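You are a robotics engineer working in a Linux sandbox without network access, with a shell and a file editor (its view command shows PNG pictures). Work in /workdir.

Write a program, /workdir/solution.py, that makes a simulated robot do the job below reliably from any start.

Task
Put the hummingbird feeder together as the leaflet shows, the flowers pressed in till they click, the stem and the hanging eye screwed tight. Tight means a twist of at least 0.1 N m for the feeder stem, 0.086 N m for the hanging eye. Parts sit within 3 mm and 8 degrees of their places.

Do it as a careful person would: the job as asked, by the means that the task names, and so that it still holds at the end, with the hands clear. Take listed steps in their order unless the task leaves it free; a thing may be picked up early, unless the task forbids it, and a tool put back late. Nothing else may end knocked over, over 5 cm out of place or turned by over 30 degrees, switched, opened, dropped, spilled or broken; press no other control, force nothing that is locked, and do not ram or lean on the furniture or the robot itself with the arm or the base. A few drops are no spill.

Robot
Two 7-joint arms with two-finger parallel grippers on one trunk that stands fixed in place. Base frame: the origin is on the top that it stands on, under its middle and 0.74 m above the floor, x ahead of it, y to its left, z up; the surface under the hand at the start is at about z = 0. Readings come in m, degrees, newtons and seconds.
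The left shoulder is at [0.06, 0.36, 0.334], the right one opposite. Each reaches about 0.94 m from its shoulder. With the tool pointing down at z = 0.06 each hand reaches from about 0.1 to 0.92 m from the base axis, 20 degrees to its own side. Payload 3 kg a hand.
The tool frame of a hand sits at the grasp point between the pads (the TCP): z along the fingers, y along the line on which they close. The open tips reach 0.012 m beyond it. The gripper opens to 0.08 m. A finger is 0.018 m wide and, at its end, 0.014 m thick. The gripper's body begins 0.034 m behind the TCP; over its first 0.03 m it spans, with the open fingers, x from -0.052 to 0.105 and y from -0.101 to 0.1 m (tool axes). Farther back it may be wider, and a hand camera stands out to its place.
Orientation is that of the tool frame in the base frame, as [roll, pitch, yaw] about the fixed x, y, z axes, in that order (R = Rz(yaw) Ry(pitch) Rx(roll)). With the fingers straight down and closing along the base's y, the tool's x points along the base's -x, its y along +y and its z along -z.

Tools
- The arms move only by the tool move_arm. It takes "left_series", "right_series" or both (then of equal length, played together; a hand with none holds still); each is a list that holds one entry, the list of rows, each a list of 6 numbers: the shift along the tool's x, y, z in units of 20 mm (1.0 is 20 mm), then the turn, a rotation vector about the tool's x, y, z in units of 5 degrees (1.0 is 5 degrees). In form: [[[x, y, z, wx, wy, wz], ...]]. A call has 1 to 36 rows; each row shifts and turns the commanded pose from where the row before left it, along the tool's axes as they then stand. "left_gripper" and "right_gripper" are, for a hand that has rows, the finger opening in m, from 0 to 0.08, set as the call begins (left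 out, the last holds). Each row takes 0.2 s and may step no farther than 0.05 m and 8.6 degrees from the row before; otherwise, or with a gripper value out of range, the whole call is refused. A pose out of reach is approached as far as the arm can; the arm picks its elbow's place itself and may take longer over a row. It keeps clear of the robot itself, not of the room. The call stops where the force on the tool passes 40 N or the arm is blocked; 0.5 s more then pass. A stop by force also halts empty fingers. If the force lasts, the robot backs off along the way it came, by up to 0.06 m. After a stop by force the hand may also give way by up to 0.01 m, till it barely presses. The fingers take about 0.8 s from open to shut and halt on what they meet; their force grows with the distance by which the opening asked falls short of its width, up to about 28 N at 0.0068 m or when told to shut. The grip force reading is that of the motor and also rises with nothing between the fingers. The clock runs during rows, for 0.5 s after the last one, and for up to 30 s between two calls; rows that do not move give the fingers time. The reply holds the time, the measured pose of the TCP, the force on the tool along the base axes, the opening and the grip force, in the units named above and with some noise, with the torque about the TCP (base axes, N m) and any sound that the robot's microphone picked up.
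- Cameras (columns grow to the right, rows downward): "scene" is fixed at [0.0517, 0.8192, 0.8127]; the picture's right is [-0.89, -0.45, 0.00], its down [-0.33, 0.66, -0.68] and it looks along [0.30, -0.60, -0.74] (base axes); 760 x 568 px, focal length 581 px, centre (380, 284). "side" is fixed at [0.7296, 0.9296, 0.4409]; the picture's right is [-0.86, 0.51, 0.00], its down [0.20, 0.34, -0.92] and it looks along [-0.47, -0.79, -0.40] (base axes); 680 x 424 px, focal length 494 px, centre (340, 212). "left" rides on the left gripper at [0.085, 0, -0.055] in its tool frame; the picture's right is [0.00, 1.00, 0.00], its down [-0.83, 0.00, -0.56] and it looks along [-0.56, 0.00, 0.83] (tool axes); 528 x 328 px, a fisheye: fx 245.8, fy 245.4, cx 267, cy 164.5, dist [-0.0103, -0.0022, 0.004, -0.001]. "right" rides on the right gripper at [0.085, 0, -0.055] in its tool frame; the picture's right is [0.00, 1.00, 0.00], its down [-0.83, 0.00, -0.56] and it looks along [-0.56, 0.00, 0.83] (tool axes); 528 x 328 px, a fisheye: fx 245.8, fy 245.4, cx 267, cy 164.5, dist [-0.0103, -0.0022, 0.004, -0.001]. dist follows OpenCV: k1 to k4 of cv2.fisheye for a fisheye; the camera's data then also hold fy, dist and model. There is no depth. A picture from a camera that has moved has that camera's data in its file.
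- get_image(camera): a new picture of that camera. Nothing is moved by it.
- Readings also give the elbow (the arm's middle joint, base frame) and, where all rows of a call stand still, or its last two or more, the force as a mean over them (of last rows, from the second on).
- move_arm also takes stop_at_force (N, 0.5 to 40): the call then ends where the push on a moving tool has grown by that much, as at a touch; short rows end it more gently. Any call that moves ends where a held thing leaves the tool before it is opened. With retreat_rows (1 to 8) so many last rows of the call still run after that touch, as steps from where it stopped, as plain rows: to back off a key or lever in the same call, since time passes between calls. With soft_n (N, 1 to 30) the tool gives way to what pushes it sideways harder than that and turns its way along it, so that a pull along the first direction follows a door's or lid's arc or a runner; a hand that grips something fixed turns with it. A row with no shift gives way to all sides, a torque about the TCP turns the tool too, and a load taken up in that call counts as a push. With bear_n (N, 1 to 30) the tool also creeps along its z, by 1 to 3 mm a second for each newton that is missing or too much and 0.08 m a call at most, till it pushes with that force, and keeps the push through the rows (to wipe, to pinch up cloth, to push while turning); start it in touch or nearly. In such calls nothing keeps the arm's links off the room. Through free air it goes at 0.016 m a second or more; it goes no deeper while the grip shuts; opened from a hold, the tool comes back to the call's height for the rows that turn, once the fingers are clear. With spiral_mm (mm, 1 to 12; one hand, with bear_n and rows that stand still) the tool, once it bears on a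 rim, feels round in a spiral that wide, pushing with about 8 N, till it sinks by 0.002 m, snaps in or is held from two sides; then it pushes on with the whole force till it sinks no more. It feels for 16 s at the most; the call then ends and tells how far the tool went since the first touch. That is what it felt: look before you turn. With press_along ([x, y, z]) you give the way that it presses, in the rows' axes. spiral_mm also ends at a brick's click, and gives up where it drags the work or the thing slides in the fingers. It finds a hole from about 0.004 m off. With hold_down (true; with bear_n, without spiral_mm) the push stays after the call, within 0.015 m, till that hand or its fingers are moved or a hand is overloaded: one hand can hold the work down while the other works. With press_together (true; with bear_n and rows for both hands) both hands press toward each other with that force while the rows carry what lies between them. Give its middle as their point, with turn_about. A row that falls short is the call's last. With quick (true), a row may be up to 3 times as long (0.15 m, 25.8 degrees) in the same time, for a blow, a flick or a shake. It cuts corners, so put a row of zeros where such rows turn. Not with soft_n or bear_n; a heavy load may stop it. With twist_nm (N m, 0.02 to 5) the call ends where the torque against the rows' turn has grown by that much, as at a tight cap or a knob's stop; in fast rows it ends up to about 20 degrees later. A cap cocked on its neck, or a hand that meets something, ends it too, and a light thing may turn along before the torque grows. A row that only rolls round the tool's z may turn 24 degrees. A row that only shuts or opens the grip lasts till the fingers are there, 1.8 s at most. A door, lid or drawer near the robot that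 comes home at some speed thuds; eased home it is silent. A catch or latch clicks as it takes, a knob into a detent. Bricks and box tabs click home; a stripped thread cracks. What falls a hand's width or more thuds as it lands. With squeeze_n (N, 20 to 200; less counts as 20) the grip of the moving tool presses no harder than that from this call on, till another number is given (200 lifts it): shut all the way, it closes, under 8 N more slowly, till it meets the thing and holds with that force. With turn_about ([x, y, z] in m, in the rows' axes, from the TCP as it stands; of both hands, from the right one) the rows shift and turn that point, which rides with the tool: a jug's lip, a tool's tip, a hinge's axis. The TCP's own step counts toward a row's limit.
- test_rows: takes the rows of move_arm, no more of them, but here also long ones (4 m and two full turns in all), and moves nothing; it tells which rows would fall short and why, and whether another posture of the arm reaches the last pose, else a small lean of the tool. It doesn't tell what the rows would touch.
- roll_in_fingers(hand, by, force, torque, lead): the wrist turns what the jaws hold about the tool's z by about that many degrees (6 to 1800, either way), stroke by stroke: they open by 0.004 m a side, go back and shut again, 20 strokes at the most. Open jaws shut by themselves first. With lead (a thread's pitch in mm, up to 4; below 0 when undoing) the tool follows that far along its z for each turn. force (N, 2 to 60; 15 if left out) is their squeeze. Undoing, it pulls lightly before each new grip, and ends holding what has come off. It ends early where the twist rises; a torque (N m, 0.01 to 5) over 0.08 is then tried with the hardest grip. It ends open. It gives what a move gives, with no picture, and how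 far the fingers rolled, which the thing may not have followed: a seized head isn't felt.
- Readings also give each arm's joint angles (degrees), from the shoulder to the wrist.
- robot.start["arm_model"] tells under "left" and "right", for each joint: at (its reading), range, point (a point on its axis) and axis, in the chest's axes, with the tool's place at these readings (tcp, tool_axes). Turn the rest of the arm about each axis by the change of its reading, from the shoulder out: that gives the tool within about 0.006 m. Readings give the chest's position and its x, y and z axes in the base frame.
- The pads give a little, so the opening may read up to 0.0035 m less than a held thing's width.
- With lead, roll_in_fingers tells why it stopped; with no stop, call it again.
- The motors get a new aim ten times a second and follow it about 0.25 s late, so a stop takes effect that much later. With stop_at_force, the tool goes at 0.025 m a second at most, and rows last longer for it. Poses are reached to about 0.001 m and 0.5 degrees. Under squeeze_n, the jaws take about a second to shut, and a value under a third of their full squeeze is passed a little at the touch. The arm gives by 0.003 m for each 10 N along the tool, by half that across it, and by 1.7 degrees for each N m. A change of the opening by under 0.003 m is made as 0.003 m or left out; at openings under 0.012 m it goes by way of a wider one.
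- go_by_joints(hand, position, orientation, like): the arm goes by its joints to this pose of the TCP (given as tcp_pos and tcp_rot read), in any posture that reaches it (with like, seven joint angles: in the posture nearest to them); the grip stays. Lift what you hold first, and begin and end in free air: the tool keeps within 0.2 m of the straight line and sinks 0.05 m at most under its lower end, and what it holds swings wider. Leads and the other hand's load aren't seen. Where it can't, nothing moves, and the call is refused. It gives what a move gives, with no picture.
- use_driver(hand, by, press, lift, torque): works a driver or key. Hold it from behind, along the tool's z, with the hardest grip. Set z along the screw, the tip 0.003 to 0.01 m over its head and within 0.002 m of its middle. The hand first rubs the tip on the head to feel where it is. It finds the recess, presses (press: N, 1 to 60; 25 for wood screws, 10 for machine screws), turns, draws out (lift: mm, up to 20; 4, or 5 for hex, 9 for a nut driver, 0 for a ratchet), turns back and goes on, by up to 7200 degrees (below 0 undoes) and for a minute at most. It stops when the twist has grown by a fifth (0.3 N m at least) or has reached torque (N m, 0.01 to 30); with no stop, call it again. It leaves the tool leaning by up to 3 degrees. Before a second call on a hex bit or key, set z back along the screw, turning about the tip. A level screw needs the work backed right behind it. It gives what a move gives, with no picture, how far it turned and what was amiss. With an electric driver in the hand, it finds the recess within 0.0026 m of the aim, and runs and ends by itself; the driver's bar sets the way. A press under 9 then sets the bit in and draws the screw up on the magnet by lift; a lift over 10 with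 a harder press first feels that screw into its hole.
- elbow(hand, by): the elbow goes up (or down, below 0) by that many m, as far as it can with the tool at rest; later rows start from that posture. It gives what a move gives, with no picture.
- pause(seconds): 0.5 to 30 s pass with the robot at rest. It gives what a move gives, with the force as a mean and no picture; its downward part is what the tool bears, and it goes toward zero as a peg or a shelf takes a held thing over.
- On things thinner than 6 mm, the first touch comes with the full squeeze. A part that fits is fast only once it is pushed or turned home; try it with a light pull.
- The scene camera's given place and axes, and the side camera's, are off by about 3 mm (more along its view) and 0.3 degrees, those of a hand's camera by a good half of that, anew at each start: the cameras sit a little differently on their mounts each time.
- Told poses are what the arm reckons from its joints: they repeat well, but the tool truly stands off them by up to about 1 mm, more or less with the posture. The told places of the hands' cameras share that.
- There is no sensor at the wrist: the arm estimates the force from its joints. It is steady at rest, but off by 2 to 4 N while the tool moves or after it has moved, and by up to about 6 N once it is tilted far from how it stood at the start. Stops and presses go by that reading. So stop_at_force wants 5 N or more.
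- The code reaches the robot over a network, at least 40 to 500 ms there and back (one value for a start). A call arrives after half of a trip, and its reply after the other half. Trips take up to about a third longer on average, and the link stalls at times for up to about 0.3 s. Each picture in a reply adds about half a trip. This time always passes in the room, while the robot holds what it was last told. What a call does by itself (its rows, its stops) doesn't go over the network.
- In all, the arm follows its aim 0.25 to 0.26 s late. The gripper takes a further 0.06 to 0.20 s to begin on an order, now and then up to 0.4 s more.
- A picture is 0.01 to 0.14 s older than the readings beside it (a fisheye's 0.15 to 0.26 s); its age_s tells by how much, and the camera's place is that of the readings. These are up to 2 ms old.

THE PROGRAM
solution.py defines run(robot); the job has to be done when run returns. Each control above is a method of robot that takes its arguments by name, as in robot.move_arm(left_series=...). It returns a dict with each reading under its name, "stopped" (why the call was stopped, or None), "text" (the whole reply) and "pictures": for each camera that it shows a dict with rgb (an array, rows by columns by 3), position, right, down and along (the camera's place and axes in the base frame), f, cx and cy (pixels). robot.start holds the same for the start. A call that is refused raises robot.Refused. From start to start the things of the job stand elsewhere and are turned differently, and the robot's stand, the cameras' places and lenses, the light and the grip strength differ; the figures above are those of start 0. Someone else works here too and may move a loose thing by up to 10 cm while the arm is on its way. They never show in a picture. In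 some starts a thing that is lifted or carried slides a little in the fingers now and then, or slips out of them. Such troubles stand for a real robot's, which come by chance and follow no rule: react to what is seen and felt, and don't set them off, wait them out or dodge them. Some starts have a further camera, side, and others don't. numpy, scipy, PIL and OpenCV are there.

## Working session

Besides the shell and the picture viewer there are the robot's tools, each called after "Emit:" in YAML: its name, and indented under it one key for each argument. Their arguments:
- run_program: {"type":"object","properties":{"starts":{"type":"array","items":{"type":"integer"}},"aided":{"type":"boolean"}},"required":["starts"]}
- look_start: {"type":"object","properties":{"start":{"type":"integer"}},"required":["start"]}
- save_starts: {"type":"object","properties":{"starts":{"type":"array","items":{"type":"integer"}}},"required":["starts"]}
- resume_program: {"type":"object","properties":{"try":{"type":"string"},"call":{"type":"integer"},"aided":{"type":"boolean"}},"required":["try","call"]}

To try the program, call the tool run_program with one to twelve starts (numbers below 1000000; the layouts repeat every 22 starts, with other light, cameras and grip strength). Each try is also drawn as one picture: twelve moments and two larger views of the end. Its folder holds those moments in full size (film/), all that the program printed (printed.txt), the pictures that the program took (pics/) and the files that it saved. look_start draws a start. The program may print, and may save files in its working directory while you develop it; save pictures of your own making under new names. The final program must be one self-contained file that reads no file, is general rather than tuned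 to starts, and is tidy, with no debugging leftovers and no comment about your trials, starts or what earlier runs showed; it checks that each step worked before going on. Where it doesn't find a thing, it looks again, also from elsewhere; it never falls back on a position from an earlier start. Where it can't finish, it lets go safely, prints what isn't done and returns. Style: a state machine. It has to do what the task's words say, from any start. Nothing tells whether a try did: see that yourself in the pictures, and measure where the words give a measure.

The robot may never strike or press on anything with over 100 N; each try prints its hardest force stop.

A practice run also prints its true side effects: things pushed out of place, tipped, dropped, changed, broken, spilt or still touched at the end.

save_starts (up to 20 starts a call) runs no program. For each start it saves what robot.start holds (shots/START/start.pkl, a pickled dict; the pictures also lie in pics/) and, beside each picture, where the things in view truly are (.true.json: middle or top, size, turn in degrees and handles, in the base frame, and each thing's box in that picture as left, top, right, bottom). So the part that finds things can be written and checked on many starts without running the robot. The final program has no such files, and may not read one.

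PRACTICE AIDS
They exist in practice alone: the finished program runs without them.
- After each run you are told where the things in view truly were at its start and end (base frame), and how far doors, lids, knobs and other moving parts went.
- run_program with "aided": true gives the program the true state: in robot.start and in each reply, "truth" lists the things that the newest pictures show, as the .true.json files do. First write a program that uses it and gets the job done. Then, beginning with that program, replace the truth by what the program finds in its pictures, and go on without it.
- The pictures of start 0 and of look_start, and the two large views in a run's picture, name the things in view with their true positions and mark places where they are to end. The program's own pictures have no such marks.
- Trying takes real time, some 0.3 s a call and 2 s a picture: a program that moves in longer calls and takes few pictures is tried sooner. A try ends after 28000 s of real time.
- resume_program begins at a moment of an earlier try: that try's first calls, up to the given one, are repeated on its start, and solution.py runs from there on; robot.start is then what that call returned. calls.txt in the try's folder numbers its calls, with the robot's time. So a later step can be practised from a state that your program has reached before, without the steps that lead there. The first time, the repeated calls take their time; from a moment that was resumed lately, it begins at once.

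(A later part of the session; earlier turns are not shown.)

```bash
cd /workdir; cat src/a_head.py src/b_kin.py src/c_shapes.py
```

```text
"""Assembles the hummingbird feeder of the leaflet with two arms and their hand cameras."""
import copy
from enum import Enum, auto
from functools import lru_cache
from itertools import product

import cv2
import numpy as np
from scipy import ndimage
from scipy.linalg import block_diag
from scipy.spatial import ConvexHull
from scipy.spatial.transform import Rotation

HANDS = ("left", "right")
OTHER = {"left": "right", "right": "left"}
UP = np.array([0.0, 0.0, 1.0])
MM = 0.001


class Setback(Exception):
    """A step did not work out; the state machine decides what to try next."""


# --------------------------------------------------------------------------------------------
# Poses (4 x 4 matrices; metres and degrees)
# --------------------------------------------------------------------------------------------

def unit(v):
    v = np.asarray(v, float)
    return v / np.maximum(np.linalg.norm(v, axis=-1, keepdims=True), 1e-12)


def pose(position=(0, 0, 0), rotation=np.eye(3)):
    T = np.eye(4)
    T[:3, :3] = rotation
    T[:3, 3] = position
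    return T


def shift(x=0.0, y=0.0, z=0.0):
    return pose((x, y, z))


def turn(axis, degrees):
    """Turn about x, y or z (0, 1, 2); an array of angles gives a stack of poses."""
    a = np.radians(degrees)
    T = np.zeros(np.shape(a) + (4, 4))
    i, j = (axis + 1) % 3, (axis + 2) % 3
    T[..., axis, axis] = T[..., 3, 3] = 1.0
    T[..., i, i] = T[..., j, j] = np.cos(a)
    T[..., j, i] = np.sin(a)
    T[..., i, j] = -np.sin(a)
    return T


def inv(T):
    out = np.zeros_like(T)
    out[..., :3, :3] = np.swapaxes(T[..., :3, :3], -1, -2)
    out[..., :3, 3] = -np.einsum("...ij,...j->...i", out[..., :3, :3], T[..., :3, 3])
    out[..., 3, 3] = 1.0
    return out


def apply(T, points):
    return np.asarray(points, float) @ np.swapaxes(T[..., :3, :3], -1, -2) + (
        T[:3, 3] if T.ndim == 2 else T[..., None, :3, 3])


def moved(T, by):
    """The pose shifted along the base axes."""
    return pose(by) @ T


def nudge(step):
    """The pose of a small step: three shifts, then a rotation vector in radians."""
    return pose(step[:3], Rotation.from_rotvec(step[3:6]).as_matrix())


def rotvec(R):
    return Rotation.from_matrix(R).as_rotvec()


def roll_pitch_yaw(T):
    yaw = heading(T[:3, 0])
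    R = turn(2, -yaw) @ T
    return [heading((R[1, 1], -R[1, 2])), heading((R[0, 0], -R[2, 0])), yaw]


def angle(a, b):
    return np.degrees(np.arccos(np.clip(np.sum(unit(a) * unit(b), axis=-1), -1, 1)))


def gap_between(A, B):
    """Distance (m) and angle (degrees) between two poses."""
    return (np.linalg.norm(A[:3, 3] - B[:3, 3]),
            np.degrees(np.linalg.norm(rotvec(A[:3, :3].T @ B[:3, :3]))))


def blend(A, B, share):
    R = A[:3, :3] @ Rotation.from_rotvec(share * rotvec(A[:3, :3].T @ B[:3, :3])).as_matrix()
    return pose(A[:3, 3] + share * (B[:3, 3] - A[:3, 3]), R)


def heading(v):
    return np.degrees(np.arctan2(v[1], v[0]))


def wrap(degrees, period=360.0):
    return (degrees + period / 2) % period - period / 2


def frame(position, z, y):
    """The pose with this z axis and a y axis as near to y as can be."""
    z = unit(z)
    x = unit(np.cross(y, z))
    return pose(position, np.stack([x, np.cross(z, x), z], axis=1))


DOWN = turn(1, 180.0)


# --------------------------------------------------------------------------------------------
# Arm kinematics (joint angles as they are read, in degrees; the left arm mirrors the right)
# --------------------------------------------------------------------------------------------

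SHOULDER = np.array([0.06, -0.36, 0.334])
UPPER_ARM, ELBOW_OFFSET, FOREARM, WRIST_OFFSET, WRIST_TO_TCP = 0.316, 0.0825, 0.384, 0.088, 0.207
JOINT_RANGE = np.array([[-164, 164], [-99, 99], [-164, 164], [6, 174], [-164, 164], [-33, 179],
                        [-209, 119]], float)
JOINT_SIGN = np.array([1, 1, 1, -1, 1, -1, 1.0])
JOINT_ZERO = np.array([0, 0, 0, 0, 0, 180, 0.0])
LINKS = [pose(SHOULDER), turn(0, -90), turn(0, 90) @ shift(z=UPPER_ARM),
         shift(ELBOW_OFFSET) @ turn(0, 90), shift(-ELBOW_OFFSET) @ turn(0, -90) @ shift(z=FOREARM),
         turn(0, 90), shift(WRIST_OFFSET) @ turn(0, 90)]
FLANGE = shift(z=WRIST_TO_TCP) @ turn(2, 180)
MIRROR = np.diag([1.0, -1.0, 1.0, 1.0])


def sided(hand, T):
    return MIRROR @ T @ MIRROR if hand == "left" else T


def link_frames(hand, joints):
    """The frames of the seven links and of the tool, shape (..., 8, 4, 4)."""
    q = np.asarray(joints, float) * JOINT_SIGN + JOINT_ZERO
    T, frames = np.eye(4), []
    for i, link in enumerate(LINKS):
        T = T @ link @ turn(2, q[..., i])
        frames.append(T)
    frames.append(T @ FLANGE)
    return sided(hand, np.stack(frames, axis=-3))


def tool_pose(hand, joints):
    return link_frames(hand, joints)[..., 7, :, :]


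def postures(hand, T, margin=4.0, step=4.0):
    """All the joint angles that put the tool at T, sampled along the last joint."""
    T = sided(hand, T)
    q7 = np.arange(JOINT_RANGE[6, 0] + margin, JOINT_RANGE[6, 1] - margin, step)
    wrist = T @ inv(FLANGE) @ turn(2, -q7) @ inv(LINKS[6])
    v = apply(inv(wrist), SHOULDER[None])[:, 0]
    upper, lower = np.hypot(UPPER_ARM, ELBOW_OFFSET), np.hypot(FOREARM, ELBOW_OFFSET)
    cosine = (upper ** 2 + lower ** 2 - np.sum(v * v, axis=1)) / (2 * upper * lower)
    q4 = (np.arccos(np.clip(cosine, -1, 1)) - np.pi - np.arctan2(ELBOW_OFFSET, UPPER_ARM)
          - np.arctan2(ELBOW_OFFSET, FOREARM))
    ux = ELBOW_OFFSET * (1 - np.cos(q4)) - UPPER_ARM * np.sin(q4)
    uy = ELBOW_OFFSET * np.sin(q4) - UPPER_ARM * np.cos(q4) - FOREARM
    ok = np.tile((np.abs(cosine) < 1) & (np.abs(v[:, 2]) < np.abs(ux)), 2)
    q5 = np.arcsin(np.clip(v[:, 2] / ux, -1, 1))
    q5 = np.concatenate([q5, np.pi - q5])[ok]
    q7, q4, ux, uy, v, wrist = (np.concatenate([a, a])[ok] for a in (q7, q4, ux, uy, v, wrist))
    q6 = np.arctan2(uy, ux * np.cos(q5)) - np.arctan2(v[:, 1], v[:, 0])
    q4, q5, q6 = np.degrees([q4, q5, q6])
    R = wrist @ inv(LINKS[3] @ turn(2, q4) @ LINKS[4] @ turn(2, q5) @ LINKS[5] @ turn(2, q6))
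    found = []
    for s in (1, -1):
        q1 = np.degrees(np.arctan2(s * R[:, 1, 2], s * R[:, 0, 2]))
        q2 = s * np.degrees(np.arccos(np.clip(R[:, 2, 2], -1, 1)))
        q3 = np.degrees(np.arctan2(s * R[:, 2, 1], -s * R[:, 2, 0]))
        found.append(np.stack([q1, q2, q3, -q4, wrap(q5), wrap(180 - q6), q7], axis=1))
    found = np.concatenate(found)
    return found[joint_margin(found) > margin]


def joint_margin(joints):
    return np.minimum(joints - JOINT_RANGE[:, 0], JOINT_RANGE[:, 1] - joints).min(axis=-1)


def jacobian(hand, frames):
    """Tool shift (m) and turn (radians) for a radian of each joint."""
    axes = frames[..., :7, :3, 2] * (JOINT_SIGN * (-1 if hand == "left" else 1))[:, None]
    levers = frames[..., 7:, :3, 3] - frames[..., :7, :3, 3]
    return np.swapaxes(np.concatenate([np.cross(axes, levers), axes], axis=-1), -1, -2)


def follow(hand, joints, poses):
    """The joint angles with which the arm tracks these tool poses; None where it cannot."""
    track = []
    q = np.array(joints, float)
    for T in poses:
        for _ in range(6):
            frames = link_frames(hand, q)
            error = np.concatenate([T[:3, 3] - frames[7, :3, 3],
                                    rotvec(T[:3, :3] @ frames[7, :3, :3].T)])
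            if np.abs(error).max() < 2e-4:
                break
            J = jacobian(hand, frames)
            q = q + np.degrees(J.T @ np.linalg.solve(J @ J.T + 1e-5 * np.eye(6), error))
        else:
            return None
        if joint_margin(q) < 1.5 or np.abs(q - (track[-1] if track else joints)).max() > 20:
            return None
        track.append(q)
    return np.array(track)


# --------------------------------------------------------------------------------------------
# Shapes: unions of convex solids, given in mm
# --------------------------------------------------------------------------------------------

class Solid:
    """A convex body: its corners, its face planes and points along its edges."""

    def __init__(self, corners_mm):
        self.corners = np.asarray(corners_mm, float) * MM
        self.middle = self.corners.mean(axis=0)
        hull = ConvexHull(self.corners)
        self.volume = hull.volume
        self.triangles = self.corners[hull.simplices]
        self.planes = np.unique(hull.equations.round(7), axis=0)
        spacing = max(1.2 * MM, np.ptp(self.corners, axis=0).max() / 60)
        rows = []
        for face, (triangle, neighbours) in enumerate(zip(hull.simplices, hull.neighbors)):
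            for k, other in enumerate(neighbours):
                n0, n1 = hull.equations[face, :3], hull.equations[other, :3]
                if other < face or n0 @ n1 > 0.9999:
                    continue
                a, b = self.corners[np.delete(triangle, k)]
                count = max(1, round(np.linalg.norm(b - a) / spacing))
                rows += [(a + (b - a) * (i + 0.5) / count, unit(b - a), n0, n1)
                         for i in range(count)]
        self.edges = np.array(rows)

    def entry(self, origin, rays):
        """How far along each ray (1 is its end) it enters the solid; inf where it misses."""
        slope = rays @ self.planes[:, :3].T
        slope[np.abs(slope) < 1e-12] = 1e-12
        t = -(self.planes[:, :3] @ origin + self.planes[:, 3]) / slope
        enter = np.where(slope < 0, t, -np.inf).max(axis=1)
        leave = np.where(slope > 0, t, np.inf).min(axis=1)
        return np.where((enter < leave) & (leave > 0), enter, np.inf)

    def distance(self, points):
        """Distance from the solid, never too large; negative inside."""
        return (points @ self.planes[:, :3].T + self.planes[:, 3]).max(axis=-1)

    def surface(self, spacing):
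        points = [self.corners]
        for a, b, c in self.triangles:
            n = int(max(np.linalg.norm(b - a), np.linalg.norm(c - a), np.linalg.norm(c - b))
                    / (0.5 * spacing)) + 1
            i, j = np.triu_indices(n + 1)
            points.append(a + np.outer(i / n, b - a) + np.outer((j - i) / n, c - a))
        return thinned(np.concatenate(points), 0.75 * spacing)


def thinned(points, spacing):
    _, first = np.unique(np.floor(points / spacing).astype(int), axis=0, return_index=True)
    return points[np.sort(first)]


def placed(corners, at):
    return corners if at is None else apply(at, corners)


def box(x, y, z, at=None):
    return Solid(placed(np.array([(a, b, c) for a in x for b in y for c in z], float), at))


def circle(radius, z=0.0, sides=24, centre=(0, 0)):
    a = np.arange(sides) * 2 * np.pi / sides
    r = radius * 2 / (1 + np.cos(np.pi / sides))
    return np.stack([centre[0] + r * np.cos(a), centre[1] + r * np.sin(a), np.full(sides, z)], 1)


def square(side, z, centre=(0, 0)):
    return np.array([(centre[0] + a * side / 2, centre[1] + b * side / 2, z)
                     for a, b in ((1, 1), (-1, 1), (-1, -1), (1, -1))])


def lathe(profile, sides=24, at=None):
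    """A convex solid of revolution from (radius, z) pairs."""
    return Solid(placed(np.concatenate([circle(r, z, sides) for r, z in profile]), at))


def loop_edges(corners_mm, normal=UP, closed=True):
    """Points along a polygon that runs anticlockwise round the normal, with their tangent,
    outward direction and that normal."""
    corners = np.asarray(corners_mm, float) * MM
    rows = []
    for a, b in list(zip(corners, np.roll(corners, -1, axis=0)))[:None if closed else -1]:
        count = max(1, round(np.linalg.norm(b - a) / (1.2 * MM)))
        skip = 1 if count > 4 else 0
        rows += [(a + (b - a) * (i + 0.5) / count, unit(b - a), np.cross(unit(b - a), normal),
                  normal) for i in range(skip, count - skip)]
    return np.array(rows)


class Shape:
    """A rigid thing of one colour cue; holes are dark patches on its faces."""

    def __init__(self, cue, solids, holes=(), spacing=3.0, hidden=()):
        self.cue, self.solids = cue, list(solids)
        self.colour = "brass" if cue == "yellow" else cue
        self.holes = np.concatenate(holes) if holes else np.zeros((0, 4, 3))
        self.bodies = self.solids + list(hidden)
        self.corners = np.concatenate([s.corners for s in self.bodies])
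        self.middle = np.average([s.middle for s in self.solids], axis=0,
                                 weights=[s.volume ** (2 / 3) for s in self.solids])
        self.radius = np.linalg.norm(self.corners - self.middle, axis=1).max()
        self.edges = np.concatenate([s.edges for s in self.solids])
        self.cloud = np.concatenate([s.surface(spacing * MM) for s in self.bodies])

    def entry(self, origin, rays):
        return np.min([s.entry(origin, rays) for s in self.bodies], axis=0)

    def distance(self, points):
        return np.min([s.distance(points) for s in self.bodies], axis=0)

    def contours(self, eye):
        """What shows from this point: (cue, points, outward directions) of outline and holes."""
        p, t, n0, n1 = np.moveaxis(self.edges, 1, 0)
        rim = np.sum((eye - p) * n0, axis=1) * np.sum((eye - p) * n1, axis=1) < 0
        p, out = p[rim], unit(np.cross(t[rim], p[rim] - eye))
        out *= np.sign(np.sum(out * (n0 + n1)[rim], axis=1))[:, None]
        rays = p + 1.0 * MM * out - eye
        free = np.all([np.isinf(s.entry(eye, rays)) for s in self.solids], axis=0)
        free &= self.entry(eye, rays) > 1
        found = [(self.cue, p[free], out[free])]
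        if len(self.holes):
            p, t, side, normal = np.moveaxis(self.holes, 1, 0)
            out = unit(np.cross(t, p - eye))
            out *= np.sign(np.sum(out * side, axis=1))[:, None]
            free = (angle(eye - p, normal) < 68) & (self.entry(eye, p + MM * normal - eye) > 1)
            found.append(("dark", p[free], out[free]))
        return found


QUARTERS = [turn(2, a) for a in (0, 90, 180, 270)]

PERCH_PEG, PERCH_TOP, PERCH_BAR_X, PERCH_BAR_Z = 18.2, 35.8, 30.0, 23.0
PERCH = Shape("red", [
    Solid(np.concatenate([square(6, 0), square(8.3, 1.8), square(8.3, PERCH_PEG)])),
    box((-6.1, 6.1), (-6.1, 6.1), (PERCH_PEG, PERCH_TOP)),
    box((6, PERCH_BAR_X), (-2.9, 2.9), (PERCH_BAR_Z - 2.9, PERCH_BAR_Z + 2.9)),
    lathe([(2.9, -22), (2.9, 22)], 12, shift(PERCH_BAR_X, 0, PERCH_BAR_Z) @ turn(0, 90))])

FLOWER_PEG, FLOWER_DISC, FLOWER_TOP = 10.5, 13.0, 24.0
PETAL = np.array([(x, s * y, z) for x, y in ((0, 3), (10.2, 6.4), (14.4, 2.6), (15.3, 0.9))
                  for s in (-1, 1) for z in (FLOWER_PEG, FLOWER_DISC)])
FLOWER = Shape("yellow", [
    lathe([(3, 0), (4, 1.5), (4, FLOWER_PEG)], 16),
    lathe([(6.7, FLOWER_DISC), (6.7, FLOWER_TOP - 1), (5.7, FLOWER_TOP)], 16),
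    *(Solid(apply(turn(2, a), PETAL)) for a in range(0, 360, 60))],
    [loop_edges(circle(1.8, FLOWER_TOP, 10))])

EYE_NUT, EYE_RING_Z, EYE_RING_RADIUS = 14.5, 25.4, 11.0
RING_PIECE = np.concatenate([apply(turn(1, a), circle(2.1, 0, 8, (EYE_RING_RADIUS, 0)))
                             for a in (-11.25, 11.25)])
EYE = Shape("brass", [
    lathe([(12, 0), (12, EYE_NUT - 0.7), (11.3, EYE_NUT)]),
    *(Solid(apply(shift(z=EYE_RING_Z) @ turn(1, a), RING_PIECE))
      for a in np.arange(-225, 46, 22.5))])

STEM_NUT, STEM_COLLAR, STEM_THREAD, STEM_TOP = 16.4, 72.2, 141.8, 150.0
STEM = Shape("brass", [
    lathe([(13, 0), (13, STEM_NUT - 1), (12, STEM_NUT)]),
    lathe([(5.8, STEM_NUT), (5.8, STEM_COLLAR - 3.3)], 16),
    lathe([(10.7, STEM_COLLAR - 3.3), (10.7, STEM_COLLAR)]),
    lathe([(2.9, STEM_COLLAR), (2.9, STEM_THREAD)], 12),
    lathe([(2.5, STEM_THREAD), (2.5, STEM_TOP)], 12)])

BEAD_TOP = 18.0
BEAD = Shape("teal", [lathe([(8.4, 0), (11.3, 3.5), (12.4, 7), (12.4, 11), (11.3, 14.5),
                             (8.4, BEAD_TOP)])],
             [loop_edges(circle(4.6, BEAD_TOP, 20)), loop_edges(circle(4.6, 0, 20)[::-1], -UP)])

MOAT_RIM, MOAT_TOP = 28.0, 30.0
MOAT = Shape("green", [lathe([(25.2, 0), (26.1, MOAT_RIM)], 36),
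                       lathe([(7.8, MOAT_RIM), (7.8, MOAT_TOP)], 16)],
             [loop_edges(circle(23.4, MOAT_RIM, 60)), loop_edges(circle(3.4, MOAT_TOP, 16)),
              loop_edges(circle(7.8, MOAT_TOP, 32)[::-1])], 5)

GUARD_DOME, GUARD_TOP = 28.3, 48.0
GUARD = Shape("red", [lathe([(14.9, GUARD_DOME), (14.9, GUARD_TOP)], 32)],
              [loop_edges(circle(3.5, GUARD_TOP, 16))], 7,
              [lathe([(70, 0), (45, 19), (14, GUARD_DOME - 0.5)], 32)])

COVER_PLATE, COVER_TOP, PORT_RADIUS = 6.1, 22.0, 53.0
COVER = Shape("red", [
    lathe([(76.3, 0), (76.3, COVER_PLATE)], 64), lathe([(17, COVER_PLATE), (17, COVER_TOP)], 32)],
    [loop_edges(square(16.9, COVER_TOP)),
     *(loop_edges(apply(Q, circle(4.45, COVER_PLATE, 16, (PORT_RADIUS, 0)))) for Q in QUARTERS)], 7)

SOCKET_RADIUS, SOCKET_TOP, BASIN_RIM, POST_TOP, STUD_TOP = 90.1, 28.0, 33.8, 56.0, 64.0
STUD = Shape("brass", [lathe([(2.5, POST_TOP), (2.5, STUD_TOP)], 12)])
BASIN = Shape("pale", [
    lathe([(63, 0), (75.1, BASIN_RIM)], 64),
    *(box((SOCKET_RADIUS - 9, SOCKET_RADIUS + 9), (-9, 9), (0, SOCKET_TOP), Q) for Q in QUARTERS),
    *(box((60, SOCKET_RADIUS - 9), (-3.2, 3.2), (2, SOCKET_TOP - 2), Q) for Q in QUARTERS)],
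    [loop_edges(apply(Q, square(8.8, SOCKET_TOP, (SOCKET_RADIUS, 0)))) for Q in QUARTERS], 6,
    [box((-8, 8), (-8, 8), (BASIN_RIM, POST_TOP)), *STUD.solids])

BLOCK_TOP = 26.0
BLOCK = Shape("green", [box((-100, 100), (-140, 140), (0, BLOCK_TOP))], spacing=12)

LEAFLET_DEPTH = 193.0
LEAFLET = Shape("pale", [Solid([(x, y, z) for y in (-210, 210) for x, z in (
    (0, 0), (0, 4), (150, 265), (155, 265), (LEAFLET_DEPTH, 0))])], spacing=30)
```

```bash
cd /workdir; cat src/d_vision.py src/e_room.py
```

```text
# --------------------------------------------------------------------------------------------
# Pictures, colour cues and the fit of a shape to its contours
# --------------------------------------------------------------------------------------------

def ramp(value, low, high):
    return np.clip((value - low) / (high - low), 0, 1)


def sample(image, uv):
    flat = uv.reshape(-1, uv.shape[-2], 2).astype(np.float32)
    out = cv2.remap(image, flat, None, cv2.INTER_LINEAR, borderMode=cv2.BORDER_REPLICATE)
    return out.reshape(uv.shape[:-1] + image.shape[2:])


class View:
    """A picture, the pose of its camera (x right, y down, z ahead) and what blocks its sight."""

    def __init__(self, picture, camera, blockers=(), balls=np.zeros((0, 4))):
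        self.rgb = np.asarray(picture["rgb"], np.float32)
        self.size = np.array(self.rgb.shape[1::-1])
        self.camera = camera
        self.focal = np.array([picture["f"], picture.get("fy", picture["f"])])
        self.centre = np.array([picture["cx"], picture["cy"]])
        self.dist = np.asarray(picture["dist"])
        self.blockers, self.balls = list(blockers), balls
        self.cues = {}

    @property
    def eye(self):
        return self.camera[:3, 3]

    def bent(self, theta):
        t2, k = np.minimum(theta, 1.6) ** 2, self.dist
        return theta * (1 + t2 * (k[0] + t2 * (k[1] + t2 * (k[2] + t2 * k[3]))))

    def project(self, points):
        p = (points - self.eye) @ self.camera[:3, :3]
        r = np.maximum(np.hypot(p[..., 0], p[..., 1]), 1e-9)
        return self.centre + self.focal * p[..., :2] * (
            self.bent(np.arctan2(r, p[..., 2])) / r)[..., None]

    def rays(self, uv):
        p = (np.asarray(uv, float) - self.centre) / self.focal
        r = np.maximum(np.linalg.norm(p, axis=-1, keepdims=True), 1e-9)
        table = np.linspace(0, 1.5, 600)
        theta = np.interp(r, self.bent(table), table)
        return np.concatenate([p / r * np.sin(theta), np.cos(theta)], -1) @ self.camera[:3, :3].T

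    def on_level(self, uv, z):
        rays = self.rays(uv)
        return self.eye + rays * ((z - self.eye[2]) / np.minimum(rays[..., 2:], -1e-3))

    def inside(self, uv, border=3):
        ok = np.all((uv > border) & (uv < self.size - 1 - border), axis=-1)
        return ok & (np.linalg.norm((uv - self.centre) / self.focal, axis=-1) < 1.04)

    def unblocked(self, points, blockers=()):
        """Which of the points the robot and these (shape, pose) pairs leave in sight."""
        blockers = self.blockers + list(blockers)
        bounds = [(*apply(T, shape.middle), shape.radius) for shape, T in blockers]
        balls = np.concatenate([np.reshape(bounds, (-1, 4)), self.balls])
        rays, centres = points - self.eye, balls[:, :3] - self.eye
        lengths, dots = np.sum(rays ** 2, axis=1), centres @ rays.T
        t = np.clip(dots / lengths, 0, 1)
        met = (np.sum(centres ** 2, axis=1) - balls[:, 3] ** 2)[:, None] < t * (2 * dots - t * lengths)
        free = ~met[len(blockers):].any(axis=0)
        for (shape, T), near in zip(blockers, met):
            near = near & free
            if near.any():
                free[near] = shape.entry(apply(inv(T), self.eye), rays[near] @ T[:3, :3]) > 1
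        return free

    def seen(self, points, blockers=()):
        seen = self.inside(self.project(points))
        seen[seen] = self.unblocked(points[seen], blockers)
        return seen

    def open_to_table(self, blockers=()):
        """A picture that is 1 where the sight down to the table is free, else 0."""
        grid = np.stack(np.meshgrid(*(np.arange(1, n, 3.0) for n in self.size)), axis=-1)
        free = self.seen(self.on_level(grid.reshape(-1, 2), MM), blockers).reshape(grid.shape[:2])
        free = cv2.erode(free.astype(np.float32), np.ones((3, 3)))
        return cv2.resize(free, tuple(self.size), interpolation=cv2.INTER_NEAREST)

    def shifted(self, by):
        view = copy.copy(self)
        view.camera = moved(self.camera, by)
        return view

    def cue(self, name):
        """How much each pixel looks like this colour, from 0 to 1."""
        if not self.cues:
            self.cues.update(colour_cues(self.rgb))
        return self.cues[name]


def colour_cues(rgb):
    """The colour cast is taken from the wooden top, whose shades lie along warm = amber."""
    r, g, b = np.moveaxis(np.log(cv2.GaussianBlur(rgb, (0, 0), 0.7) + 10), 2, 0)
    warm, amber = r - g, g - b
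    wood = (warm > 0.15) & (warm < 0.6) & (amber > 0.1) & (amber < 0.6) & (g > 3.9)
    cast = np.median((warm - amber)[wood]) if wood.mean() > 0.05 else 0.0
    lean = warm - amber - cast
    level = np.percentile(warm[wood] + amber[wood], 70) / 2 if wood.mean() > 0.05 else 0.32
    not_green = ramp(warm, -0.07, 0.07)
    cues = {
        "red": ramp(lean, 0.2, 0.6) * ramp(warm, 0.2, 0.4),
        "yellow": ramp(-lean, 0.2, 0.5) * not_green,
        "brass": np.maximum(ramp(-lean, 0.15, 0.4), ramp(amber - level, 0.12, 0.32)) * not_green,
        "teal": ramp(-warm, 0.1, 0.4) * ramp(-amber, -0.12, 0.02),
        "green": ramp(-warm, 0.0, 0.25) * ramp(amber, 0.0, 0.12),
        "pale": ramp(level - (np.abs(warm) + np.abs(amber)) / 2, 0.2 * level, 0.6 * level)
        * ramp(g, 3.8, 4.3),
        "wood": ramp(-np.abs(lean), -0.25, -0.15) * ramp(warm + amber, 0.7 * level, 1.2 * level),
        "dark": -1.4 * np.maximum(np.maximum(r, g), b)}
    return {name: image.astype(np.float32) for name, image in cues.items()}


def measure_edges(view, cue, points, outward, reach):
    """Looks across each contour point for the step where the cue ends. Gives the step's offset
    (pixels, outward), its weight (0 where there is none) and the pixels to a metre."""
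    uv = view.project(points)
    normal = view.project(points + 1e-4 * outward) - uv
    scale = np.linalg.norm(normal, axis=1)
    normal /= scale[:, None]
    steps = np.arange(-reach - 2.5, reach + 2.6, 0.5)
    profile = sample(view.cue(cue), uv[:, None] + steps[:, None] * normal[:, None])
    kernel = np.array([1, 1, 1, 1, 0.6, 0, -0.6, -1, -1, -1, -1]) / 4.6
    drop = ndimage.correlate1d(profile, kernel, axis=1)[:, 5:-5]
    steps = steps[5:-5]
    best = np.argmax(np.minimum(drop, 0.9) * np.exp(-0.35 * (steps / reach) ** 2) + 0.05 * drop, 1)
    weight = ramp(drop[np.arange(len(best)), best], 0.15, 0.45)
    offset = steps[best]
    if reach <= 3:
        fine = np.arange(-2.5, 2.6, 0.25)
        for _ in range(2):
            colour = sample(view.rgb, uv[:, None] + (offset[:, None] + fine)[..., None]
                            * normal[:, None])
            change = np.linalg.norm(colour - colour[:, -3:].mean(axis=1, keepdims=True), axis=2)
            change = np.maximum.accumulate(change[:, ::-1], axis=1)
            contrast = np.maximum(change[:, -2], 1e-3)
            share = np.minimum(change / contrast[:, None], 1)
            offset = offset + np.clip(share.sum(axis=1) * 0.25 - 2.625, -1, 1)
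        weight = weight * ramp(contrast, 8, 30)
    return offset, weight, scale / 1e-4


class Fit:
    """A shape, a guess at its pose, and how well the pictures bear it out. The pose is expected
    within sigma of the first guess: mm along, then degrees about, the given axes."""

    def __init__(self, shape, T, sigma=(20, 20, 20, 40, 40, 40), axes=np.eye(3), pivot=None):
        self.shape, self.T, self.guess = shape, T, T
        self.pivot = shape.middle if pivot is None else pivot
        self.stiffness = np.kron(np.eye(2), axes.T) / np.concatenate(
            [np.multiply(sigma[:3], MM), np.radians(sigma[3:])])[:, None]
        self.support, self.supports, self.counts = 0.0, [], []
        self.score, self.purities = -np.inf, []

    def drift(self):
        return np.concatenate([apply(self.T, self.pivot) - apply(self.guess, self.pivot),
                               rotvec(self.T[:3, :3] @ self.guess[:3, :3].T)])

    def advance(self, step):
        pivot = apply(self.T, self.pivot)
        self.T = pose(pivot) @ nudge(step) @ pose(-pivot) @ self.T


def contour_rows(shape, T, view, blockers, reach):
    """Every visible contour point as a row: the point, its outward direction, the offset, weight
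    and scale of its edge, and whether it belongs to a hole."""
    rows = [np.zeros((0, 10))]
    for cue, points, outward in shape.contours(apply(inv(T), view.eye)):
        points, outward = apply(T, points), outward @ T[:3, :3].T
        seen = view.seen(points, blockers)
        if seen.any():
            points, outward = points[seen], outward[seen]
            rows.append(np.column_stack([points, outward,
                                         *measure_edges(view, cue, points, outward, reach),
                                         np.full(len(points), cue == "dark")]))
    return np.concatenate(rows)


def refine(fits, views, blockers=(), reaches=(7, 7, 5, 3, 3, 2, 2), slack=0.5):
    """Moves the poses till their contours lie on the edges in the pictures. The poses hold for
    the first view; the other cameras may be about slack mm off where they are thought to be.
    Blur may widen all outlines, and all holes, by a part of a pixel; that is estimated too."""
    first_view = 8 * len(fits)
    offsets = np.zeros((len(views), 3))
    stiffness = block_diag(*(block_diag(fit.stiffness, np.eye(2) / 0.3) for fit in fits),
                           np.eye(3) / 1e-6, np.eye(3 * len(views) - 3) / (slack * MM))
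    prior = stiffness.T @ stiffness
    for reach in reaches:
        blocks = []
        for f, fit in enumerate(fits):
            others = list(blockers) + [(other.shape, other.T) for other in fits if other is not fit]
            for v, view in enumerate(views):
                rows = contour_rows(fit.shape, fit.T, view.shifted(offsets[v]), others, reach)
                push, hole = rows[:, 3:6] * rows[:, 8:9], rows[:, 9:]
                J = np.zeros((len(rows), len(prior)))
                J[:, 8 * f:8 * f + 8] = np.hstack(
                    [push, np.cross(rows[:, :3] - apply(fit.T, fit.pivot), push), hole, 1 - hole])
                J[:, first_view + 3 * v:first_view + 3 * v + 3] = -push
                blocks.append(np.hstack([J, rows[:, 6:8], np.tile((f, v), (len(rows), 1))]))
        rows = np.concatenate(blocks)
        J, (offset, weight, of_fit, of_view) = rows[:, :-4], rows[:, -4:].T
        away = np.concatenate([*(np.append(fit.drift(), (0, 0)) for fit in fits), offsets.ravel()])
        step = np.zeros(len(prior))
        for _ in range(4):
            w = weight / (1 + ((offset - J @ step) / (0.25 * reach)) ** 2) / (0.4 * reach) ** 2
            step = np.linalg.solve(J.T @ (J * w[:, None]) + prior, J.T @ (w * offset) - prior @ away)
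        offsets += step[first_view:].reshape(-1, 3)
        good = (weight > 0.3) & (np.abs(offset - J @ step) < 1.0)
        for f, fit in enumerate(fits):
            fit.advance(step[8 * f:8 * f + 6])
            own = [(of_fit == f) & (of_view == v) for v in range(len(views))]
            fit.counts = np.array([good[rows].sum() for rows in own])
            fit.supports = fit.counts / (np.sum(own, axis=1) + 3)
            fit.support = fit.counts.sum() / (np.sum(own) + 3)
    return fits[0]


# --------------------------------------------------------------------------------------------
# The fingers in their own camera: they tell where that camera sits on its mount
# --------------------------------------------------------------------------------------------

CAMERA_SLANT = 34.25
CAMERA_MOUNT = shift(0.085, 0, -0.055) @ turn(1, -CAMERA_SLANT) @ turn(2, 90)
PAD_NEAR, PAD_FAR, PAD_BACK, PAD_TIP, PAD_THICK = 10.95, -8.05, -5.72, 7.88, 8.0


class Pads:
    """The edges of the dark finger pads that stand out in the hand's own picture."""

    middle = np.zeros(3)

    def __init__(self, opening):
        inner = opening / MM / 2
        outer = inner + PAD_THICK
        front = loop_edges([(PAD_NEAR, outer, PAD_BACK), (PAD_NEAR, outer, PAD_TIP),
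                            (PAD_NEAR, inner + 1, PAD_TIP)], (1, 0, 0), closed=False)
        back = loop_edges([(PAD_FAR, inner + 1, PAD_BACK), (PAD_FAR, outer, PAD_BACK),
                           (PAD_NEAR, outer, PAD_BACK)], (0, 0, -1), closed=False)
        edges = np.concatenate([front, back])
        self.edges = np.concatenate([edges, edges * (1, -1, 1)])

    def contours(self, eye):
        p, t, side, _ = np.moveaxis(self.edges, 1, 0)
        out = unit(np.cross(t, p - eye))
        return [("dark", p, out * np.sign(np.sum(out * side, axis=1))[:, None])]


def calibrate_camera(picture, opening):
    """The camera's pose in the tool frame, from a picture of the fingers."""
    view, pads = View(picture, CAMERA_MOUNT), Pads(opening)
    fits = [Fit(pads, np.eye(4), (2, 2, 2, 0.15, 0.15, 0.15)) for _ in range(9)]
    for fit, (up, across) in zip(fits, product((-3, 0, 3), repeat=2)):
        fit.T = pose(apply(CAMERA_MOUNT, np.array([across, up, 0]) * MM) - CAMERA_MOUNT[:3, 3])
        refine([fit], [view])
    return inv(max(fits, key=lambda fit: fit.support).T) @ CAMERA_MOUNT


# --------------------------------------------------------------------------------------------
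# The room: what stands where, and how much space the robot has
# --------------------------------------------------------------------------------------------

WIDE_OPEN = 0.08
HORIZON = 0.05

FOOT = Shape("pale", [Solid([(x, s * y, z) for s in (-1, 1) for x, y, z in (
    (72, 30, 0), (50, 62, 0), (0, 85, 0), (-110, 97, 0), (-155, 70, 0), (-155, 70, 15),
    (-110, 97, 15), (-110, 60, 85), (72, 25, 60), (40, 60, 60), (0, 75, 60), (55, 22, 142),
    (22, 55, 142), (-22, 55, 142), (-55, 22, 142))])], spacing=50)
MAST = Shape("dark", [lathe([(52, 0), (52, 48)], 12), box((-90, 55), (-35, 35), (48, 105)),
                      Solid(np.concatenate([circle(20, 100, 8), circle(20, 900, 8, (-148, 0))]))],
             spacing=50)
FIXTURES = [(MAST, np.eye(4)), *((FOOT, shift(SHOULDER[0], y)) for y in (-0.36, 0.36))]

# Balls (x, y, z, radius in mm) that cover each link of the right arm, in the link's frame.
LINK_BALLS = [
    [(0, 0, -170, 60), (0, 0, -120, 62), (0, -30, -55, 62), (0, -70, 0, 62), (0, -20, 0, 62)],
    [(0, 0, 30, 62), (0, 0, 70, 62), (0, -60, 30, 60), (0, -120, 0, 62), (0, -170, 0, 62)],
    [(0, 0, -100, 62), (20, 10, -50, 58), (82, 60, 0, 56), (82, 20, 0, 56)],
    [(0, 0, 20, 56), (0, 0, 60, 56), (-45, 30, 30, 56), (-82, 60, 0, 58), (-82, 100, 0, 60)],
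    [(0, 0, -220, 60), (0, 50, -180, 50), (0, 80, -140, 36), (0, 85, -105, 36), (0, 88, -65, 38),
     (0, 72, 0, 58), (0, 45, 0, 58)],
    [(0, 0, 0, 52), (45, 0, 0, 50), (88, 30, 0, 52), (88, -10, 0, 50)],
    [(0, 0, 70, 50), (0, 58, 82, 32), (0, -58, 82, 32)]]
SIDEWAYS = (1, 2, 1, 2, 1, 2, 1)
BALL_LINK = np.repeat(np.arange(7), [len(balls) for balls in LINK_BALLS])
ARM_BALLS = {"right": np.concatenate(LINK_BALLS) * MM}
ARM_BALLS["left"] = ARM_BALLS["right"] * (1, -1, 1, 1)
ARM_BALLS["left"][np.arange(len(BALL_LINK)), np.take(SIDEWAYS, BALL_LINK)] *= -1

PALM_BODY = Shape("pale", [Solid([(s * x, t * y, z) for s in (-1, 1) for t in (-1, 1) for x, y, z in
                                  ((20, 98, -34), (23, 102, -40), (31, 102, -100))])], spacing=50)
PALM = Shape("pale", [
    *PALM_BODY.solids, box((-54, -25), (-17, 17), (-82, -44)), box((75, 112), (-17, 17), (-85, -47)),
    Solid([(x, y, z) for y in (-8, 8) for x, z in ((28, -98), (28, -80), (80, -78), (80, -60))]),
    lathe([(45, -150), (45, -100)], 12)], spacing=9)
PALM_BALLS = np.array([*((0, y, -54, 28) for y in range(-80, 81, 20)),
                       *((0, y, -78, 36) for y in range(-72, 73, 24)),
                       (-38, 0, -63, 28), (93, 0, -66, 30), (52, 0, -80, 17)]) * MM
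FINGER = Shape("dark", [
    box((-9, 9), (0, 14), (-7, 12)),
    Solid([(x, y, z) for x in (-10, 10) for y, z in ((3, -7), (16, -7), (3, -34), (27, -34))])],
    spacing=3.5)
FINGER_SHADOW = Shape("dark", [Solid([(x, y, z) for x in (-11, 12) for y, z in (
    (-0.3, -36), (-0.3, 12.5), (15, 12.5), (29, -36))])], spacing=50)
FINGER_BALLS = np.array([(0, 7, 2, 14), (0, 13, -20, 18)]) * MM


def finger_poses(opening):
    return [turn(2, a) @ shift(y=opening / 2) for a in (0, 180)]


def hand_shapes(T, opening):
    return [(PALM, T), *((FINGER, T @ F) for F in finger_poses(opening))]


def as_balls(points, radius):
    return np.column_stack([points, np.full(len(points), radius)])


def carried(T, balls):
    """The balls where this pose, or each of a stack of poses, puts them."""
    centres = apply(T, balls[:, :3])
    return np.concatenate([centres, np.broadcast_to(balls[:, 3:], centres.shape[:-1] + (1,))], -1)


@lru_cache
def hand_skin(opening):
    """Points all over the hand; those of the palm carry a margin."""
    return np.concatenate([as_balls(PALM.cloud, 3 * MM),
                           *(as_balls(apply(F, FINGER.cloud), 0) for F in finger_poses(opening))])


def robot_balls(hand, joints, opening, load=None):
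    """The balls of the arm, and those of the hand with its load (shape, pose in the tool)."""
    frames = link_frames(hand, joints)
    arm = [carried(frames[..., link, :, :], ARM_BALLS[hand][BALL_LINK == link])
           for link in range(7)]
    balls = [PALM_BALLS, *(carried(F, FINGER_BALLS) for F in finger_poses(opening))]
    if load:
        balls.append(as_balls(apply(load[1], thinned(load[0].cloud, 0.02)), 8 * MM))
    return np.concatenate(arm, axis=-2), carried(frames[..., 7, :, :], np.concatenate(balls))


def ball_gap(a, b):
    """The least gap between two sets of balls."""
    square_sum = (np.sum(a[..., :3] ** 2, axis=-1)[..., :, None]
                  + np.sum(b[..., :3] ** 2, axis=-1)[..., None, :])
    apart = np.sqrt(np.maximum(square_sum - 2 * a[..., :3] @ np.swapaxes(b[..., :3], -1, -2), 0))
    return (apart - a[..., :, None, 3] - b[..., None, :, 3]).min(axis=(-1, -2))


def shape_gap(balls, obstacles):
    """The least gap between the balls and any of the (shape, pose) pairs, up to the horizon."""
    centres, radii = balls[..., :3].reshape(-1, 3), balls[..., 3].reshape(-1)
    gap = np.full(len(radii), HORIZON)
    low, high = centres.min(axis=0), centres.max(axis=0)
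    reach = HORIZON + radii.max()
    for shape, T in obstacles:
        corners = apply(T, shape.corners)
        start, end = corners.min(axis=0) - reach, corners.max(axis=0) + reach
        if (start < high).all() and (end > low).all():
            near = np.flatnonzero(((centres > start) & (centres < end)).all(axis=1))
            if len(near):
                gap[near] = np.minimum(
                    gap[near], shape.distance(apply(inv(T), centres[near])) - radii[near])
    return gap.reshape(balls.shape[:-1]).min(axis=-1)


class Space:
    """The obstacles that one arm has to keep clear of."""

    def __init__(self, hand, obstacles, wall, other_arm, other_hand):
        self.hand, self.obstacles, self.wall = hand, list(obstacles), wall
        self.other_arm, self.other_hand = other_arm, list(other_hand)

    def room_gap(self, balls, more=()):
        level = np.minimum(balls[..., 2], self.wall - balls[..., 0]) - balls[..., 3]
        return np.minimum(level.min(axis=-1),
                          shape_gap(balls, FIXTURES + self.obstacles + self.other_hand + list(more)))

    def hand_gap(self, poses, opening, more=()):
        """The space round the hand itself, to about a millimetre."""
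        return self.room_gap(carried(np.asarray(poses), hand_skin(opening)), more)

    def arm_gap(self, joints, opening, load=None, whole=True):
        """The space round the arm, roughly; unless whole, the hand may come close to things."""
        arm, hand = robot_balls(self.hand, joints, opening, load)
        moving, wrist = arm[..., BALL_LINK >= 2, :], arm[..., BALL_LINK >= 5, :]
        both = np.concatenate([moving, hand], axis=-2)
        return np.min([self.room_gap(both) if whole else self.room_gap(moving) - 0.01,
                       ball_gap(both, self.other_arm) - 0.01,
                       ball_gap(hand, arm[..., BALL_LINK <= 4, :]),
                       ball_gap(wrist, arm[..., BALL_LINK <= 1, :])], axis=0)
```

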